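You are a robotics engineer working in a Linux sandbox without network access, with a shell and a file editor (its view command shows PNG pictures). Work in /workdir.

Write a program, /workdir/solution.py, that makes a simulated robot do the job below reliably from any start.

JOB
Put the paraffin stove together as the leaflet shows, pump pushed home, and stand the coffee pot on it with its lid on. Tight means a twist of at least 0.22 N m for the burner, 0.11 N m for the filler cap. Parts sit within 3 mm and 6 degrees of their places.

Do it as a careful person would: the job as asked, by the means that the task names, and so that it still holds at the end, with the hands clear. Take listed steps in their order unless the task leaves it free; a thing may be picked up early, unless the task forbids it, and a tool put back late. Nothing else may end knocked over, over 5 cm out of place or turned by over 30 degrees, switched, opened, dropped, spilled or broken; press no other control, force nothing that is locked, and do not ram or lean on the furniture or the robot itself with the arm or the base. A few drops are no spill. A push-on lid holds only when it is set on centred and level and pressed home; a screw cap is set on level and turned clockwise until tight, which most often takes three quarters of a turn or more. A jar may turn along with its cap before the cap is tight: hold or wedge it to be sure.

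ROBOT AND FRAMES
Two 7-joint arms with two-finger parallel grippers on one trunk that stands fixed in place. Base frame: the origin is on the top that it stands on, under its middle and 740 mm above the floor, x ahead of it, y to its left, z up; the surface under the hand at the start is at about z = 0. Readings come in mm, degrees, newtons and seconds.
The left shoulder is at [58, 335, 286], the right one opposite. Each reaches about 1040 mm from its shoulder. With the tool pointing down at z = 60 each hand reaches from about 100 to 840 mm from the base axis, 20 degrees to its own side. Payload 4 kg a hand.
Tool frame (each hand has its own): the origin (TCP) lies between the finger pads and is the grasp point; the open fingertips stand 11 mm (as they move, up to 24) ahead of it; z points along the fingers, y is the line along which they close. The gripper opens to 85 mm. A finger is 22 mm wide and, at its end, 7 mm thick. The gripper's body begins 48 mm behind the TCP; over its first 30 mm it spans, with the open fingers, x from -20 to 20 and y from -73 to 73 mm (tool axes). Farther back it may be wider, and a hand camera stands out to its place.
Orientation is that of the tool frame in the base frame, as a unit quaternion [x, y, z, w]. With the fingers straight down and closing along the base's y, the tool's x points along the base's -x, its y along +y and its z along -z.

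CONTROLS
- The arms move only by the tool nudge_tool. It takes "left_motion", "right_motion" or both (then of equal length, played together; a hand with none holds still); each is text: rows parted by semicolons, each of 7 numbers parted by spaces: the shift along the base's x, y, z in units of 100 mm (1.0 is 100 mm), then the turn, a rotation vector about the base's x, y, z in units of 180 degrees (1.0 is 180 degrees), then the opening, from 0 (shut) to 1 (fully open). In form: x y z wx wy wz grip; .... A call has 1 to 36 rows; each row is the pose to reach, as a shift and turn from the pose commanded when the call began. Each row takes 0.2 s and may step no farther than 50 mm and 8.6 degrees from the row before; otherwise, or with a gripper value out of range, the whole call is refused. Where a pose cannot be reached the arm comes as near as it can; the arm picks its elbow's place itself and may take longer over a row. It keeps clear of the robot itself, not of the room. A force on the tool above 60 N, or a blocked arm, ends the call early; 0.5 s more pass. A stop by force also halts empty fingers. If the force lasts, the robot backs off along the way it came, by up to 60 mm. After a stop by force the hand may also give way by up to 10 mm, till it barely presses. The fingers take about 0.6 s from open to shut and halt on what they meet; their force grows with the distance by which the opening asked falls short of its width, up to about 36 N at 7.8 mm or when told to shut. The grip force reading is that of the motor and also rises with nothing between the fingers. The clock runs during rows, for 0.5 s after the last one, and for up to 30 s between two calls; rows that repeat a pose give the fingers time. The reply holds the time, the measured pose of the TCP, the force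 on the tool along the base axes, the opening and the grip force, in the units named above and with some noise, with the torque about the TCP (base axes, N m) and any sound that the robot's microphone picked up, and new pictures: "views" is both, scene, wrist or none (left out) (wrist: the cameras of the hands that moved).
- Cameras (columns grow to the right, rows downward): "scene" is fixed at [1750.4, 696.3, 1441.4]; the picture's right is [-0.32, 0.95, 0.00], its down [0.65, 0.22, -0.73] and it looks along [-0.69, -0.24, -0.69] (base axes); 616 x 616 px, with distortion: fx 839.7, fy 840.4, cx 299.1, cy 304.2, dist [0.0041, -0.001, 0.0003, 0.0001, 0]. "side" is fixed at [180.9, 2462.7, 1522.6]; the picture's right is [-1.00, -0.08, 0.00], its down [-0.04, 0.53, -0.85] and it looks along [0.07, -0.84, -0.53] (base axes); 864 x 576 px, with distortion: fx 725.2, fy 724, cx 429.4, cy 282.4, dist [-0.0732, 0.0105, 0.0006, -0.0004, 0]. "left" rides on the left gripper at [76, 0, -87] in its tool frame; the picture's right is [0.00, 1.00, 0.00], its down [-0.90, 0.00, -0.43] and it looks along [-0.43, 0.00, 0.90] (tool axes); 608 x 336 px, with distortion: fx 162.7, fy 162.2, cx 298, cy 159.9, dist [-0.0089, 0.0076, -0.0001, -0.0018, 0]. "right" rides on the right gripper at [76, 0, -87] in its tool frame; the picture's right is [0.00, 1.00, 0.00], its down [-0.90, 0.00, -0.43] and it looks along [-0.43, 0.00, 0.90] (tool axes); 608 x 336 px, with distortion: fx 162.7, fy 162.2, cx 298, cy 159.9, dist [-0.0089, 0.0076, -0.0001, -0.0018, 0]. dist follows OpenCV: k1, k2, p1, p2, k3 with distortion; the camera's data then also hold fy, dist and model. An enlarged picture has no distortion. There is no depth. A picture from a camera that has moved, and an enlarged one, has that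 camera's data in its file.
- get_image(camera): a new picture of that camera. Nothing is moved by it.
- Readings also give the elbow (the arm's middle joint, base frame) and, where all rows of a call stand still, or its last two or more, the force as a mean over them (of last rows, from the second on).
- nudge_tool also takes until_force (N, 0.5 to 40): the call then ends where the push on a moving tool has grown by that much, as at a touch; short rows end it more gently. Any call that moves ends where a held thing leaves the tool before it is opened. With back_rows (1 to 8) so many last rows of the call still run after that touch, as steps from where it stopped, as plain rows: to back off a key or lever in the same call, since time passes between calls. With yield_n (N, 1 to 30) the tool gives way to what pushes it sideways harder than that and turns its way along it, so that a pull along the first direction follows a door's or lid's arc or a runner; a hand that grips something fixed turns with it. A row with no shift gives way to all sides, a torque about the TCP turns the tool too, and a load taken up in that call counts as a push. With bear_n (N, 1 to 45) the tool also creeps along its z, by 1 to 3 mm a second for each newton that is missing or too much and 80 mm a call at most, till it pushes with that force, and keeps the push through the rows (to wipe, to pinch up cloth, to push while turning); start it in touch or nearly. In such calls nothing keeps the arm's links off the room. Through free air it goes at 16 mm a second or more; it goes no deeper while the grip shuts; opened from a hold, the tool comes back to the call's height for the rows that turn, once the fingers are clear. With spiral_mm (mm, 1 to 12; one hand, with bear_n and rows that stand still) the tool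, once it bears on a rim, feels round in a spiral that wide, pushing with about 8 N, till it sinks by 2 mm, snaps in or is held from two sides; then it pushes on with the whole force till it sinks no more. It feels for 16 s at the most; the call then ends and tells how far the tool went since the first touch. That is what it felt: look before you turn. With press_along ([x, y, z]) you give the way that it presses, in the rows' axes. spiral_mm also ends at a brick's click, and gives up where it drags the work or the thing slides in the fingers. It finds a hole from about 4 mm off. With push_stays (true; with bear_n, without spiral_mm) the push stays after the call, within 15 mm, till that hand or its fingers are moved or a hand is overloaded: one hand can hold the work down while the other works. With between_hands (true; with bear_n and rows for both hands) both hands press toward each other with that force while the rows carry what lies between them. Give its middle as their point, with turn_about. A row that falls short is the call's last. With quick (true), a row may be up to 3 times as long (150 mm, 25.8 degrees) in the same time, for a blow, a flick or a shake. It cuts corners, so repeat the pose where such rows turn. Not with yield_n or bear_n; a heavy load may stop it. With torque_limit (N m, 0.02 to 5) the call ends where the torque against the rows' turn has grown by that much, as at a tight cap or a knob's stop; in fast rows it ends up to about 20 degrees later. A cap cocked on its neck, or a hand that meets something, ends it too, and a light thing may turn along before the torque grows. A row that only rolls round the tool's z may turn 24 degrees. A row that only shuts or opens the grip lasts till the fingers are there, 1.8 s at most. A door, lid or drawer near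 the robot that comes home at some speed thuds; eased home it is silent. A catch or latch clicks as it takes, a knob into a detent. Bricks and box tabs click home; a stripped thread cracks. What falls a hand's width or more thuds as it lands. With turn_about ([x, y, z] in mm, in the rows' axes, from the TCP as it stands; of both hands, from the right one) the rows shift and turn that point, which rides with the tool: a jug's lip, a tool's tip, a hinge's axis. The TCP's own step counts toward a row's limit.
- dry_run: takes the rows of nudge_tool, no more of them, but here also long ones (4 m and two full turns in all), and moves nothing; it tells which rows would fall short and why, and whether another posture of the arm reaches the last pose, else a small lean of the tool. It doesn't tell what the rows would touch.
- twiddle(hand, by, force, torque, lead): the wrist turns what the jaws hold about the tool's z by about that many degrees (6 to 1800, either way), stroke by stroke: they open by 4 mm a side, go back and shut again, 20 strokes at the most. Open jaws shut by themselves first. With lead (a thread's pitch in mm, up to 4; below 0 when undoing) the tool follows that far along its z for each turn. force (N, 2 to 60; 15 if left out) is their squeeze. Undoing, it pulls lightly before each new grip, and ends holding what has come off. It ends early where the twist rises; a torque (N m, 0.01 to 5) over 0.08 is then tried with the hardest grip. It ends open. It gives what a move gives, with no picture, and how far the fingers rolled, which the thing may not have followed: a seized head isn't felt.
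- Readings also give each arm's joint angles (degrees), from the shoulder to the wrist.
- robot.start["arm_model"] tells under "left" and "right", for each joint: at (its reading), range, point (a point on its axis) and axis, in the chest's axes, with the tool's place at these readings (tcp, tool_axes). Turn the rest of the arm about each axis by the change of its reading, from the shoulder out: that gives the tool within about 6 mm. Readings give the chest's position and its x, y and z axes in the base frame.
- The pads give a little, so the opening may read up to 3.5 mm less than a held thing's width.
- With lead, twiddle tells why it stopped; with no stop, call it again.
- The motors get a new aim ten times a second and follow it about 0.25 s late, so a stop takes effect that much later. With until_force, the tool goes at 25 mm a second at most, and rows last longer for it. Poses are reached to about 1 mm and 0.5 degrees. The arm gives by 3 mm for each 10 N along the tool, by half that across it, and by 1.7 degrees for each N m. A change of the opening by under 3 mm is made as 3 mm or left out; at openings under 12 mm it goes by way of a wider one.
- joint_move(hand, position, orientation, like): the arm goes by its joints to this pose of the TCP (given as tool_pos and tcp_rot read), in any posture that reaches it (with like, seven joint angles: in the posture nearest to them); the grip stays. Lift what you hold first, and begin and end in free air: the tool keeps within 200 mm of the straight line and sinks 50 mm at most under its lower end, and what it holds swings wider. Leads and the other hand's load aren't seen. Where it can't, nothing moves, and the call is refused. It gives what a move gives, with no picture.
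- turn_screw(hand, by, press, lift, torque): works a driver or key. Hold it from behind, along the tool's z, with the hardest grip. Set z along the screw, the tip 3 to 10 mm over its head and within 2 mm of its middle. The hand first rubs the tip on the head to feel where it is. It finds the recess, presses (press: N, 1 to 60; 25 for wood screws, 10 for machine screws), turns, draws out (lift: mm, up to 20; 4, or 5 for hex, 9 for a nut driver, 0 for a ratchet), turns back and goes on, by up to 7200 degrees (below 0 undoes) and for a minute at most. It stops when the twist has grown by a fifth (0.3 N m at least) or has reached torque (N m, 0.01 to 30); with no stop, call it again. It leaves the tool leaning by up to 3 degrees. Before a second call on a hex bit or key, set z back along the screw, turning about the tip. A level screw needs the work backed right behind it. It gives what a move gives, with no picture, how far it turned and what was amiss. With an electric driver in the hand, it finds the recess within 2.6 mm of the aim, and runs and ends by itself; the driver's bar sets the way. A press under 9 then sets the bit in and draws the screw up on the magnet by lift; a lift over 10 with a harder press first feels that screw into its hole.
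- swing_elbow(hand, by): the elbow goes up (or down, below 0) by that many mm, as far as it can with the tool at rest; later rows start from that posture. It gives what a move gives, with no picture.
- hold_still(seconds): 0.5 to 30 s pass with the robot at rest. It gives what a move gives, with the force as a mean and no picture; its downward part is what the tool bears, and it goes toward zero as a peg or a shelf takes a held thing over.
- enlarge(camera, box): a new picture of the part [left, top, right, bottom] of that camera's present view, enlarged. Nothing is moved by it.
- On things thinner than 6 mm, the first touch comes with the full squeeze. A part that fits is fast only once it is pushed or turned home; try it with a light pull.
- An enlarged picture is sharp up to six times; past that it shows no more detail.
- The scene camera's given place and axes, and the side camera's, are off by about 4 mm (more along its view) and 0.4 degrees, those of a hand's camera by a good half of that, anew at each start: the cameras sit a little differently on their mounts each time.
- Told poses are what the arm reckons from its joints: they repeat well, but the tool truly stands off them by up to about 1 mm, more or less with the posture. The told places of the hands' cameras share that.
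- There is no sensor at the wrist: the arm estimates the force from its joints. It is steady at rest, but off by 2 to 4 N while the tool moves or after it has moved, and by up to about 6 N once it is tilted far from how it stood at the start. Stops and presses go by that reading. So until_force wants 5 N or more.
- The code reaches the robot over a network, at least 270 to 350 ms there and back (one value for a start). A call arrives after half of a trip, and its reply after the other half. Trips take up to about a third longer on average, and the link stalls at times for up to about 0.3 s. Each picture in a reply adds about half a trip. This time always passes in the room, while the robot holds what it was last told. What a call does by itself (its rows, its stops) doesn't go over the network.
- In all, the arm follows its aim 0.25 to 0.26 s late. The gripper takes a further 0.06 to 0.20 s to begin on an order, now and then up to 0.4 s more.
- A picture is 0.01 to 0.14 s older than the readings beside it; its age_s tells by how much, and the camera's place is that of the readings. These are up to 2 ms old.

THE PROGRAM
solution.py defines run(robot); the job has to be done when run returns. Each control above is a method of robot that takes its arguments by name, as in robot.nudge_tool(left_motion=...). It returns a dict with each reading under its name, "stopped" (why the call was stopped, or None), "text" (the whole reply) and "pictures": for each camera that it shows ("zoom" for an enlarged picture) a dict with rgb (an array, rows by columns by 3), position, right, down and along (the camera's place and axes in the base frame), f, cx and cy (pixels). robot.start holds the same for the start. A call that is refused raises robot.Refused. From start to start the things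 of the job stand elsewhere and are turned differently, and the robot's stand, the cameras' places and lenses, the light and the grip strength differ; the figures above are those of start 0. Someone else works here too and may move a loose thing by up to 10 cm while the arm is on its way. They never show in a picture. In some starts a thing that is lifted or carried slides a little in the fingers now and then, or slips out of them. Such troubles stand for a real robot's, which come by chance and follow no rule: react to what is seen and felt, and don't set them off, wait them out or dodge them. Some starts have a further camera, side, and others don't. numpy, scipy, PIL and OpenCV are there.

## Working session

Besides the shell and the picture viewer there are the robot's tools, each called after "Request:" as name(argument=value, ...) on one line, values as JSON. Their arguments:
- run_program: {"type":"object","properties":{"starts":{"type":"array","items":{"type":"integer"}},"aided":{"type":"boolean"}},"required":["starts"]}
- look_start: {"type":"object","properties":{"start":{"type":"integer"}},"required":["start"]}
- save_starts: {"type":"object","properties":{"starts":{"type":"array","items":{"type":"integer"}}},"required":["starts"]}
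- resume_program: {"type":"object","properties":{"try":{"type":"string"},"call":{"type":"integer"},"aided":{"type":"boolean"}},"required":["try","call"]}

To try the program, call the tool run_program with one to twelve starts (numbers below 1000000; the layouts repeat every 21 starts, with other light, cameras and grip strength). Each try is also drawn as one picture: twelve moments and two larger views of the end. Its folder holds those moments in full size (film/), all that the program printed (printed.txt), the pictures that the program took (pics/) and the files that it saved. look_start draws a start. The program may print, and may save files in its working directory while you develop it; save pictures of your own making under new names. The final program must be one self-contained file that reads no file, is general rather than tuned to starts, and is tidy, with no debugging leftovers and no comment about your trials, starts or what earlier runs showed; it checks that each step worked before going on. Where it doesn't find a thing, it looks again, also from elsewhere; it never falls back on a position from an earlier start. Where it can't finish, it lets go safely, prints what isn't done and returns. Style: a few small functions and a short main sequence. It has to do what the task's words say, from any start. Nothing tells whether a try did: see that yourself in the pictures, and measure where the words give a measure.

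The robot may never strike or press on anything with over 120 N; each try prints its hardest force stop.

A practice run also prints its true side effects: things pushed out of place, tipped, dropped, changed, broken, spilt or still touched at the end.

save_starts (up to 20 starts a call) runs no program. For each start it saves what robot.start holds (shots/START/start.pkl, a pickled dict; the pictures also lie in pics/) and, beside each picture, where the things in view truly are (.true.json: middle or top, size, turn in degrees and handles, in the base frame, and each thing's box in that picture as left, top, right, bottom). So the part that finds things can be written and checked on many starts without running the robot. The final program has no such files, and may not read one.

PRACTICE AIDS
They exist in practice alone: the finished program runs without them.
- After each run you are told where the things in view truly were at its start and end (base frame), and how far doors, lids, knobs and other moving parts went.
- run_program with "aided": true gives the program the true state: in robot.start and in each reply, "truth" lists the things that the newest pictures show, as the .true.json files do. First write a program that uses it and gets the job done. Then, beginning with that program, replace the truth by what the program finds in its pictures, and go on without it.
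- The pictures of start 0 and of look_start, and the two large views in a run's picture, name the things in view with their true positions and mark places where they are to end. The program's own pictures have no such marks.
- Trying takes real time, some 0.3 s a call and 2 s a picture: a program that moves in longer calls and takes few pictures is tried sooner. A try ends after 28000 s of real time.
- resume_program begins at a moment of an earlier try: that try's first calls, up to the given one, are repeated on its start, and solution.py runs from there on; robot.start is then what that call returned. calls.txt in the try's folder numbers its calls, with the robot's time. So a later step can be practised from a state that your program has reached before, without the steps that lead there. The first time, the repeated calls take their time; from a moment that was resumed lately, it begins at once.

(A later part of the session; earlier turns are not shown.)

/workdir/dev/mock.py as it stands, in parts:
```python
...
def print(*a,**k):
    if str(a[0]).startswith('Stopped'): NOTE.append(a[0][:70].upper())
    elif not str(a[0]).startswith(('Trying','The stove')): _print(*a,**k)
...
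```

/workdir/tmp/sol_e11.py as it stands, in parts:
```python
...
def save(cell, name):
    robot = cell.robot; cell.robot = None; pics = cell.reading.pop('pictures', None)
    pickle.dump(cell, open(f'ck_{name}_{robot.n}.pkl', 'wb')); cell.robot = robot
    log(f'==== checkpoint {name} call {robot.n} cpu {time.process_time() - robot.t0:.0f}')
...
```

```bash
cd /workdir; sed -n 1555,1660p solution.py; grep -n "close_on\|pick(" solution.py
```

```text
    points = skin @ poses[:, :3, :3].transpose(0, 2, 1) + poses[:, None, :3, 3]
    room = cell.obstacles(thing).query(points, distance_upper_bound=70)[0].min(1)
    order = np.argsort(norm(poses[:, :2, 3] - [380, 0], axis=1) / 12 - np.minimum(room, 60))
    poses = poses[order][room[order] > 15]
    _, unlike = np.unique(np.c_[poses[:, :2, 3] // 100, poses[:, :2, 0].round(2)], axis=0, return_index=True)
    return poses[np.sort(unlike)][:number]


def grasp_now(hand):
    return [Grasp(inv(hand.in_hand), hand.width, hand.gape, 0)]


def pick_costs(cell, thing, pose):
    obstacles = cell.obstacles(thing)
    return {hand: grasp_costs(hand, thing, pose, GRASPS[thing.kind], lifting, obstacles) for hand in cell.hands}


def fit_costs(cell, thing, step, grasps):
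    return {hand: np.array([option[0] for option in seat_costs(hand, thing, step, grasps)]) for hand in cell.hands}


def all_round(thing):
    """The thing's grasps, for a round thing from four sides."""
    return [g for spin in SPINS[::6 if thing.shape.symmetric else 24] for g in dearer(GRASPS[thing.kind], 0, spin)]


def sharing_costs(held, grasps):
    """For each of the grasps: how bad it is while the other hand holds the thing as well."""
    def room(grasp):
        stages = [(grasp.width, 0)] + [(grasp.gape, back) for back in (0, 15, 40)]
        spheres = np.vstack([hand_spheres(opening) - [0, 0, back, 0] for opening, back in stages])
        return np.c_[apply(grasp.pose, spheres[:, :3]), spheres[:, 3]]

    holder, spheres = cKDTree(ball_points(room(held))), np.array([room(grasp) for grasp in grasps])
    radii = spheres[..., 3] * np.where(spheres[..., 3] > 15, 1.3, 1)
    gap = (holder.query(spheres[..., :3], distance_upper_bound=80)[0] - radii).min(1)
    return np.where(gap > 0.5, 25 + 10 / (1 + np.abs(gap)), np.inf)


def meeting(taker, costs):
    """How this hand best takes the thing from the other, given what each grasp costs later on, and where in the air."""
    giver, thing, options = taker.other, taker.other.held, []
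    grasps, obstacles = all_round(thing), taker.cell.obstacles()
    costs = sharing_costs(*grasp_now(giver), grasps) + np.resize(costs, len(grasps))
    poses = MEETINGS @ frame(-thing.shape.middle)

    def offering(hand, grasp):
        far, near = (hand.inverse(tools) for tools in reaching(poses @ grasp.pose)[::4])
        cost = hand.strain(far) + hand.strain(near) + np.abs(far - near).max(1) / 10
        cost += beyond(hand.outward * (poses @ grasp.pose)[:, 1, 2], -0.5, 0.2)
        cost[np.isfinite(cost)] += 40 - hand.clearance(near[np.isfinite(cost)], obstacles)
        return cost

    offered = offering(giver, *grasp_now(giver))
    for i in np.argsort(costs)[:8]:
        cost = costs[i] + offered + offering(taker, grasps[i])
        options.append((cost.min(), grasps[i], poses[cost.argmin()]))
    cost, grasp, pose = cheapest(options)
    if not np.isfinite(cost):
        raise Failed(f"the {thing.kind} can't be handed over")
    return grasp, pose


def best_plan(thing, first, plans):
    """The best of the plans, with the grasp for it and the tool's pose, or None."""
    plan = min(plans, key=lambda plan: (first[plan.hand][0] + plan.cost).min())
    cost = first[plan.hand][0] + plan.cost
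    best = cost.argmin()
    return (plan, GRASPS[thing.kind][best], first[plan.hand][1][best]) if np.isfinite(cost[best]) else None


def choose(cell, thing, step):
    """How to take the thing for the step: straight there if that is handy, else by way of the table or of the
    other hand; or None."""
    grasps = GRASPS[thing.kind]
    first, last = pick_costs(cell, thing, thing.pose), fit_costs(cell, thing, step, grasps)
    plans = [Plan(last[hand], hand) for hand in cell.hands]

    def worse_than(limit):
        return min((first[plan.hand][0] + plan.cost).min() for plan in plans) > limit

    def relays(rest):
        for spot in free_spots(cell, thing, rest, 16):
            there = pick_costs(cell, thing, spot)
            onward = min((there[hand][0] + last[hand]).min() for hand in cell.hands)
            yield from (Plan(there[hand][0] + onward + 3, hand, spot) for hand in cell.hands)

    if worse_than(40 if thing.kind in IN_HOLDERS else 8):
        plans += relays(thing.next_rest)
    if worse_than(45) and thing.kind in WEIGHTS:
        plans += relays(thing.as_it_lay)
    if worse_than(60 if thing.kind in WEIGHTS else 45):
        sharing = np.array([sharing_costs(held, all_round(thing)).reshape(-1, len(grasps)).min(0) for held in grasps])
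        for _ in range(2):
            plans += [Plan((sharing + plan.cost).min(1), plan.hand.other, after=plan) for plan in plans]
    return best_plan(thing, first, plans)


def free_slides(cell, thing, fan, before=0 * X):
    """Shifts of the thing along the table, up to fan degrees off the way to the robot, that have nothing in their way
    after an earlier one."""
    skin, obstacles, lengths = thinned(thing.skin, 8) + before, cell.obstacles(thing), np.arange(0, 161, 10)
    for direction in turns(Z, fan, 15)[:, :3, :3] @ unit(thing.middle * [-1, -1, 0]):
        room = obstacles.query(skin + lengths[:, None, None] * direction, distance_upper_bound=30)[0].min(1)
        free = np.minimum.accumulate(room) > min(20, room[0] - 1)
        yield from (length * direction for length in lengths[free][4::4])
1750:def close_on(hand, thing, tool, grasp):
1763:def pick(hand, thing, grasp, tool, lifts):
1782:    close_on(hand, thing, thing.pose @ grasp.pose, grasp)
1798:    pick(hand, thing, grasp, tool, [])
1831:    close_on(taker, thing, thing.pose @ grasp.pose, grasp)
1944:    close_on(hand, base, tool, hold)
2098:    pick(plan.hand, thing, grasp, tool, lifts)
```

```bash
cd /workdir; grep -n "grasp_now" solution.py; sed -n 1788,1836p solution.py; sed -n 1925,1946p solution.py
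```

```text
1563:def grasp_now(hand):
1598:    costs = sharing_costs(*grasp_now(giver), grasps) + np.resize(costs, len(grasps))
1608:    offered = offering(giver, *grasp_now(giver))
1838:    (cost,), (tool,) = grasp_costs(hand, hand.held, shift(z=3) @ spot, grasp_now(hand), lifting, hand.cell.obstacles())
2051:    (_, tool, hold), = seat_costs(hand, thing, step, grasp_now(hand))
2111:                if np.isfinite(fit_costs(cell, thing, step, grasp_now(hand))[hand][0]):


def let_go(hand):
    hand.held = None
    hand.set_grip(hand.gape)
    hand.move(hand.aim @ shift(z=-HOVER), 15)


def draw(thing, hand, grasp, tool, move):
    """Slides the thing along the table, and finds how far it has swung round the fingers."""
    pick(hand, thing, grasp, tool, [])
    hand.move(frame(move) @ hand.aim, 10)
    pivot, swings = frame(hand.pose[:3, 3]), product(turns(Z, 90, 1.5), grid(10, 10))
    let_go(hand)
    thing.rest_at(frame(thing.pose[:3, 3] * [1, 1, 0], thing.rest[:3, :3]))
    if locate(hand.cell, thing, [hand.zoom(thing.corners, 60)], thing.pose, swings, (3, 3, 0, 0, 0, 3), pivot) < FOUND:
        raise thing.missed()
    thing.rest_at(thing.pose)


def push(thing, hand, tool, move):
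    """Pushes the thing along the table with shut fingers; it is then to be looked for."""
    hand.other.park()
    hand.set_grip(0)
    hand.travel(tool @ shift(z=-HOVER))
    hand.settle(tool @ shift(z=-NEAR))
    if not hand.move(tool, 5, until_force=12):
        hand.move(frame(move + PUSH_GAP * unit(move)) @ tool, 4, until_force=15)
    thing.rest_at(frame(unit(move) * max(0, (hand.pose - tool)[:3, 3] @ unit(move) - PUSH_GAP)) @ thing.pose)
    thing.lost, thing.dropped = True, thing.kind not in WEIGHTS
    hand.move(frame(-5 * unit(move)) @ hand.pose, 5)
    hand.move(hand.aim @ shift(z=-HOVER), 15)


def hand_over(taker, costs):
    """Takes what the other hand holds, by a grasp that costs little later on."""
    giver, thing = taker.other, taker.other.held
    grasp, pose = meeting(taker, costs)
    taker.park()
    giver.travel(pose @ inv(giver.in_hand))
    taker.set_grip(grasp.gape)
    taker.travel(thing.pose @ grasp.pose @ shift(z=-HOVER))
    look_in_hand(giver, [hand.zoom(thing.corners, 15) for hand in (giver, taker)])
    close_on(taker, thing, thing.pose @ grasp.pose, grasp)
    taker.hold(thing, grasp)
    let_go(giver)


def tool_for(hand, spot):
def line_up(hand, step, seat):
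    """Moves the part before its seat, and looks, until it is in line with it. Gives the tool's pose at the seat."""
    base = hand.cell.the(step.base)
    for _ in range(4):
        goal = base.pose @ seat
        tool = goal @ inv(hand.in_hand)
        hand.settle(hover(step, goal, 0) @ tool)
        look_before_seat(hand, step, goal)
        distance, angle = apart(tool, base.pose @ seat @ inv(hand.in_hand))
        if distance < 2.5 and angle < 1.5:
            break
    return base.pose @ seat @ inv(hand.in_hand)


def steady(hand, base, hold):
    """Takes hold of the tank."""
    tool = base.pose @ hold.pose
    hand.set_grip(hold.gape)
    hand.travel(tool @ shift(z=-HOVER))
    close_on(hand, base, tool, hold)
    hand.duty = "holding"
```

Request:
run_program(starts=[475,476,477,478,479])

```text
start 475: the program ran to its end; ended at 1994 s after 807 calls; force stops 0; side effects: none; picture: runs/044_start475/film.png
truly, at the start (base frame, mm): stove tank middle [553.0, -9.0, 52.0], turned -18.0 degrees; pump plunger middle [823.0, -10.0, 20.0], turned 113.0 degrees; spirit cup middle [662.0, -253.0, 7.0], turned -145.0 degrees; small burner cap middle [732.0, -72.0, 10.0], turned 142.0 degrees; large burner cap middle [465.0, 163.0, 14.0], turned -70.0 degrees; stove leg middle [382.0, 123.0, 99.0], turned -91.0 degrees; stove leg middle [332.0, 124.0, 99.0], turned -91.0 degrees; stove leg middle [282.0, 125.0, 99.0], turned -91.0 degrees; pot ring middle [215.0, -82.0, 5.0], turned -93.0 degrees; copper coffee pot middle [1002.0, -1.0, 46.0], turned 78.0 degrees; coffee pot lid middle [750.0, 105.0, 21.0], turned -6.0 degrees; filler cap middle [657.0, -179.0, 9.0], turned -165.0 degrees; burner middle [740.0, -167.0, 20.0],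 turned -4.0 degrees; burner peg middle [405.0, -105.0, 12.0], turned 0.0 degrees; leg stand middle [332.0, 118.0, 23.0], turned -1.0 degrees
truly, at the end (base frame, mm): stove tank middle [554.0, -9.0, 52.0], turned -18.0 degrees; pump plunger middle [627.0, -33.0, 38.0], turned -108.0 degrees; spirit cup middle [557.0, -9.0, 97.0], turned 159.0 degrees; small burner cap middle [557.0, -9.0, 147.0], turned 140.0 degrees; large burner cap middle [557.0, -10.0, 151.0], turned 45.0 degrees; stove leg middle [570.0, -73.0, 102.0], turned -78.0 degrees; stove leg middle [496.0, 11.0, 102.0], turned 162.0 degrees; stove leg middle [605.0, 33.0, 102.0], turned 42.0 degrees; pot ring middle [557.0, -9.0, 181.0], turned -52.0 degrees; copper coffee pot middle [556.0, -10.0, 232.0], turned -18.0 degrees; coffee pot lid middle [556.0, -10.0, 287.0], turned -20.0 degrees; filler cap middle [519.0, -46.0, 87.0], turned -86.0 degrees; burner middle [557.0, -10.0, 122.0], turned 8.0 degrees
The stove is put together and the pot stands on it with its lid on.

start 476: the program ran to its end; ended at 2055 s after 839 calls; force stops 0; side effects: none; picture: runs/044_start476/film.png
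truly, at the start (base frame, mm): stove tank middle [299.0, 153.0, 52.0], turned -91.0 degrees; pump plunger middle [184.0, -109.0, 20.0], turned -20.0 degrees; spirit cup middle [83.0, 149.0, 7.0], turned -29.0 degrees; small burner cap middle [436.0, 3.0, 10.0], turned 140.0 degrees; large burner cap middle [313.0, -41.0, 14.0], turned 22.0 degrees; stove leg middle [507.0, 209.0, 99.0], turned -158.0 degrees; stove leg middle [489.0, 255.0, 99.0], turned -158.0 degrees; stove leg middle [470.0, 302.0, 99.0], turned -158.0 degrees; pot ring middle [350.0, 550.0, 5.0], turned -13.0 degrees; copper coffee pot middle [257.0, -338.0, 46.0], turned -173.0 degrees; coffee pot lid middle [421.0, -112.0, 21.0], turned -101.0 degrees; filler cap middle [296.0, 335.0, 9.0], turned 80.0 degrees; burner middle [308.0, 586.0, 29.0], turned -49.0 degrees; stove leaflet middle [591.0, -169.0, 133.0], turned -89.0 degrees; leg stand middle [483.0, 253.0, 23.0], turned -68.0 degrees
truly, at the end (base frame, mm): stove tank middle [218.0, 83.0, 52.0], turned -44.0 degrees; pump plunger middle [274.0, 29.0, 38.0], turned -134.0 degrees; spirit cup middle [221.0, 82.0, 97.0], turned 167.0 degrees; small burner cap middle [220.0, 81.0, 147.0], turned -66.0 degrees; large burner cap middle [220.0, 81.0, 151.0], turned 158.0 degrees; stove leg middle [204.0, 19.0, 102.0], turned -104.0 degrees; stove leg middle [175.0, 127.0, 102.0], turned 136.0 degrees; stove leg middle [283.0, 98.0, 102.0], turned 16.0 degrees; pot ring middle [221.0, 81.0, 181.0], turned -119.0 degrees; copper coffee pot middle [220.0, 81.0, 232.0], turned -44.0 degrees; coffee pot lid middle [220.0, 82.0, 287.0], turned 94.0 degrees; filler cap middle [171.0, 65.0, 87.0], turned 168.0 degrees; burner middle [220.0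, 81.0, 122.0], turned -90.0 degrees
Trying again: the large cap is not where it was.
The stove is put together and the pot stands on it with its lid on.

start 477: the program ran to its end; ended at 2314 s after 912 calls; force stops 0; side effects: none; picture: runs/044_start477/film.png
truly, at the start (base frame, mm): stove tank middle [333.0, 310.0, 52.0], turned -95.0 degrees; pump plunger middle [273.0, 22.0, 20.0], turned -4.0 degrees; spirit cup middle [119.0, 198.0, 7.0], turned 103.0 degrees; small burner cap middle [260.0, 116.0, 10.0], turned -5.0 degrees; large burner cap middle [355.0, 79.0, 14.0], turned 75.0 degrees; stove leg middle [475.0, 469.0, 99.0], turned -179.0 degrees; stove leg middle [475.0, 519.0, 99.0], turned -179.0 degrees; stove leg middle [474.0, 569.0, 99.0], turned -179.0 degrees; pot ring middle [239.0, 634.0, 5.0], turned -83.0 degrees; copper coffee pot middle [425.0, -213.0, 46.0], turned 58.0 degrees; coffee pot lid middle [466.0, -14.0, 21.0], turned 136.0 degrees; filler cap middle [375.0, 453.0, 9.0], turned -9.0 degrees; burner middle [468.0, 395.0, 20.0], turned 151.0 degrees; leg stand middle [469.0, 519.0, 23.0], turned -89.0 degrees; pump rest middle [274.0, 23.0, 11.0], turned -95.0 degrees; burner peg middle [245.0, 445.0, 12.0], turned -90.0 degrees
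truly, at the end (base frame, mm): stove tank middle [441.0, 223.0, 52.0], turned -135.0 degrees; pump plunger middle [386.0, 168.0, 38.0], turned -45.0 degrees; spirit cup middle [440.0, 221.0, 97.0], turned 43.0 degrees; small burner cap middle [440.0, 220.0, 147.0], turned 35.0 degrees; large burner cap middle [440.0, 221.0, 151.0], turned 148.0 degrees; stove leg middle [378.0, 238.0, 102.0], turned 165.0 degrees; stove leg middle [485.0, 266.0, 102.0], turned 45.0 degrees; stove leg middle [456.0, 158.0, 102.0], turned -76.0 degrees; pot ring middle [440.0, 221.0, 181.0], turned 79.0 degrees; copper coffee pot middle [439.0, 220.0, 232.0], turned -135.0 degrees; coffee pot lid middle [439.0, 221.0, 287.0], turned -135.0 degrees; filler cap middle [424.0, 270.0, 87.0], turned -88.0 degrees; burner middle [440.0, 221.0, 122.0], turned 87.0 degrees
Trying again: the ring slipped out of the fingers.
Trying again: the lid is not where it was.
The stove is put together and the pot stands on it with its lid on.

start 478: the program ran to its end; ended at 2309 s after 847 calls; force stops 0; side effects: none; picture: runs/044_start478/film.png
truly, at the start (base frame, mm): stove tank middle [310.0, 184.0, 52.0], turned -96.0 degrees; pump plunger middle [228.0, -40.0, 20.0], turned -14.0 degrees; spirit cup middle [144.0, 113.0, 7.0], turned -143.0 degrees; small burner cap middle [433.0, 29.0, 10.0], turned -103.0 degrees; large burner cap middle [459.0, 101.0, 14.0], turned 16.0 degrees; stove leg middle [427.0, 352.0, 99.0], turned 179.0 degrees; stove leg middle [427.0, 402.0, 99.0], turned 179.0 degrees; stove leg middle [428.0, 452.0, 99.0], turned 179.0 degrees; pot ring middle [307.0, 653.0, 5.0], turned -126.0 degrees; copper coffee pot middle [283.0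, -310.0, 46.0], turned 162.0 degrees; coffee pot lid middle [340.0, -49.0, 21.0], turned 165.0 degrees; filler cap middle [136.0, 241.0, 9.0], turned -93.0 degrees; burner middle [329.0, 473.0, 20.0], turned -86.0 degrees; leg stand middle [421.0, 402.0, 23.0], turned -91.0 degrees; pump rest middle [229.0, -40.0, 11.0], turned -105.0 degrees; stove leaflet middle [665.0, -37.0, 133.0], turned -83.0 degrees
truly, at the end (base frame, mm): stove tank middle [483.0, -105.0, 52.0], turned 135.0 degrees; pump plunger middle [429.0, -50.0, 38.0], turned -135.0 degrees; spirit cup middle [481.0, -104.0, 97.0], turned 142.0 degrees; small burner cap middle [481.0, -104.0, 147.0], turned -105.0 degrees; large burner cap middle [481.0, -103.0, 151.0], turned 148.0 degrees; stove leg middle [499.0, -41.0, 102.0], turned 75.0 degrees; stove leg middle [526.0, -150.0, 102.0], turned -45.0 degrees; stove leg middle [419.0, -121.0, 102.0], turned -165.0 degrees; pot ring middle [482.0, -103.0, 181.0], turned 173.0 degrees; copper coffee pot middle [481.0, -104.0, 232.0], turned 135.0 degrees; coffee pot lid middle [482.0, -104.0, 287.0], turned 30.0 degrees; filler cap middle [531.0, -88.0, 87.0], turned 131.0 degrees; burner middle [481.0, -104.0, 122.0], turned 3.0 degrees
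Trying again: the filler cap slipped out of the fingers.
Trying again: the ring slipped out of the fingers.
The stove is put together and the pot stands on it with its lid on.

start 479: the program ran to its end; ended at 2076 s after 815 calls; force stops 0; side effects: none; picture: runs/044_start479/film.png
truly, at the start (base frame, mm): stove tank middle [171.0, -87.0, 52.0], turned -179.0 degrees; pump plunger middle [176.0, -265.0, 20.0], turned -6.0 degrees; spirit cup middle [443.0, -84.0, 7.0], turned -35.0 degrees; small burner cap middle [443.0, -321.0, 10.0], turned -91.0 degrees; large burner cap middle [271.0, -272.0, 14.0], turned -142.0 degrees; stove leg middle [346.0, 62.0, 99.0], turned 147.0 degrees; stove leg middle [373.0, 104.0, 99.0], turned 147.0 degrees; stove leg middle [400.0, 147.0, 99.0], turned 147.0 degrees; pot ring middle [286.0, 324.0, 5.0], turned 106.0 degrees; copper coffee pot middle [346.0, -520.0, 46.0], turned 124.0 degrees; coffee pot lid middle [392.0, -209.0, 21.0], turned 153.0 degrees; filler cap middle [204.0, 159.0, 9.0], turned 144.0 degrees; burner middle [412.0, -37.0, 20.0], turned -97.0 degrees; stove leaflet middle [618.0, -319.0, 133.0], turned -91.0 degrees; leg stand middle [368.0, 108.0, 23.0], turned -123.0 degrees
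truly, at the end (base frame, mm): stove tank middle [302.0, -83.0, 52.0], turned 134.0 degrees; pump plunger middle [248.0, -28.0, 38.0], turned -136.0 degrees; spirit cup middle [300.0, -81.0, 97.0], turned 20.0 degrees; small burner cap middle [300.0, -81.0, 147.0], turned 97.0 degrees; large burner cap middle [300.0, -81.0, 151.0], turned 15.0 degrees; stove leg middle [318.0, -19.0, 102.0], turned 74.0 degrees; stove leg middle [346.0, -126.0, 102.0], turned -46.0 degrees; stove leg middle [238.0, -97.0, 102.0], turned -166.0 degrees; pot ring middle [301.0, -80.0, 181.0], turned 164.0 degrees; copper coffee pot middle [300.0, -81.0, 232.0], turned 135.0 degrees; coffee pot lid middle [300.0, -81.0, 287.0], turned 139.0 degrees; filler cap middle [350.0, -66.0, 87.0], turned 117.0 degrees; burner middle [300.0, -81.0, 122.0], turned 48.0 degrees
Trying again: the ring is not seen in the middle of its place.
The stove is put together and the pot stands on it with its lid on.
```

```bash
cd /workdir; cp solution.py tmp/solution_044.py
```

```text
(no output)
```

View /workdir/runs/044_start475/film.png

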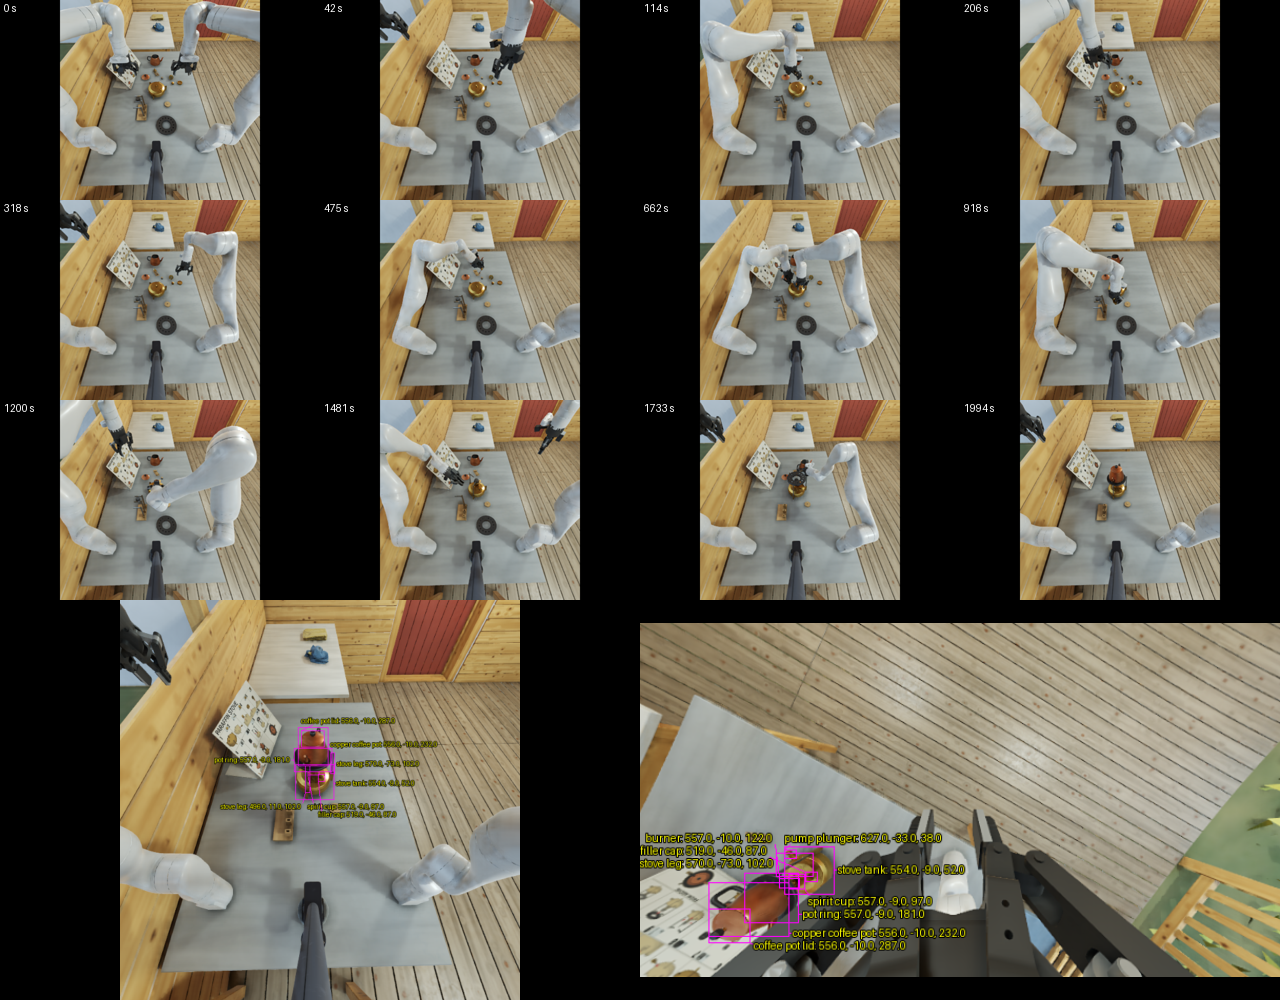

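```bash
cd /workdir; python3 - <<'E'
import numpy as np
from PIL import Image
ends={
475:dict(burner=(557,-10),cup=(557,-9),small=(557,-9),large=(557,-10),ring=(557,-9),pot=(556,-10),lid=(556,-10),pump=(627,-33),filler=(519,-46),legs=[(570,-73),(496,11),(605,33)]),
476:dict(burner=(220,81),cup=(221,82),small=(220,81),large=(220,81),ring=(221,81),pot=(220,81),lid=(220,82),pump=(274,29),filler=(171,65),legs=[(204,19),(175,127),(283,98)]),
477:dict(burner=(440,221),cup=(440,221),small=(440,220),large=(440,221),ring=(440,221),pot=(439,220),lid=(439,221),pump=(386,168),filler=(424,270),legs=[(378,238),(485,266),(456,158)]),
478:dict(burner=(481,-104),cup=(481,-104),small=(481,-104),large=(481,-103),ring=(482,-103),pot=(481,-104),lid=(482,-104),pump=(429,-50),filler=(531,-88),legs=[(499,-41),(526,-150),(419,-121)]),
479:dict(burner=(300,-81),cup=(300,-81),small=(300,-81),large=(300,-81),ring=(301,-80),pot=(300,-81),lid=(300,-81),pump=(248,-28),filler=(350,-66),legs=[(318,-19),(346,-126),(238,-97)])}
for s,e in ends.items():
    c=np.mean(e['legs'],0); r=lambda p:round(float(np.hypot(*(np.array(p)-c))),1)
    print(s,{k:r(v) for k,v in e.items() if k!='legs'},[r(p) for p in e['legs']])
m=Image.new('RGB',(1280,800))
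for i,s in enumerate((476,477,478,479)):
    im=Image.open(f'runs/044_start{s}/film.png'); m.paste(im.crop((0,600,640,1000)),(640*(i%2),400*(i//2)))
m.save('tmp/m4.png')
E
cmp solution.py tmp/solution_044.py && echo same; grep -n "open(\|pickle\|truth\|np.load\|imread\|imwrite\|\.save(" solution.py
```

```text
475 {'burner': 0.3, 'cup': 0.7, 'small': 0.7, 'large': 0.3, 'ring': 0.7, 'pot': 1.1, 'lid': 1.1, 'pump': 73.8, 'filler': 52.6} [64.7, 64.4, 64.2]
476 {'burner': 0.7, 'cup': 0.7, 'small': 0.7, 'large': 0.7, 'ring': 0.5, 'pot': 0.7, 'lid': 0.9, 'pump': 74.7, 'filler': 52.3} [64.5, 64.6, 64.5]
477 {'burner': 0.5, 'cup': 0.5, 'small': 0.7, 'large': 0.5, 'ring': 0.5, 'pot': 0.9, 'lid': 0.7, 'pump': 75.2, 'filler': 51.8} [64.1, 64.1, 64.8]
478 {'burner': 0.3, 'cup': 0.3, 'small': 0.3, 'large': 1.1, 'ring': 1.2, 'pot': 0.3, 'lid': 0.7, 'pump': 75.2, 'filler': 52.2} [65.4, 64.1, 64.6]
479 {'burner': 0.7, 'cup': 0.7, 'small': 0.7, 'large': 0.7, 'ring': 0.7, 'pot': 0.7, 'lid': 0.7, 'pump': 74.5, 'filler': 51.5} [64.1, 64.1, 64.8]
same
```

View /workdir/tmp/m4.png

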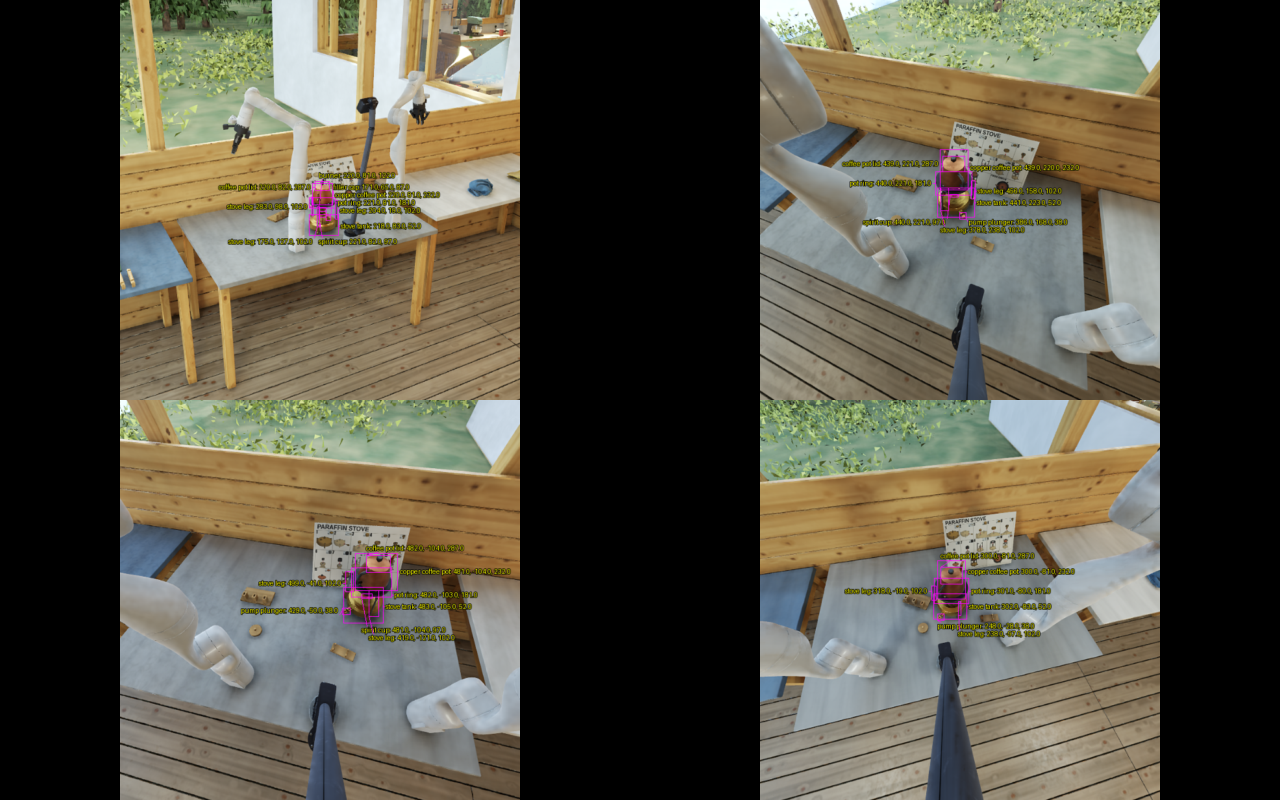

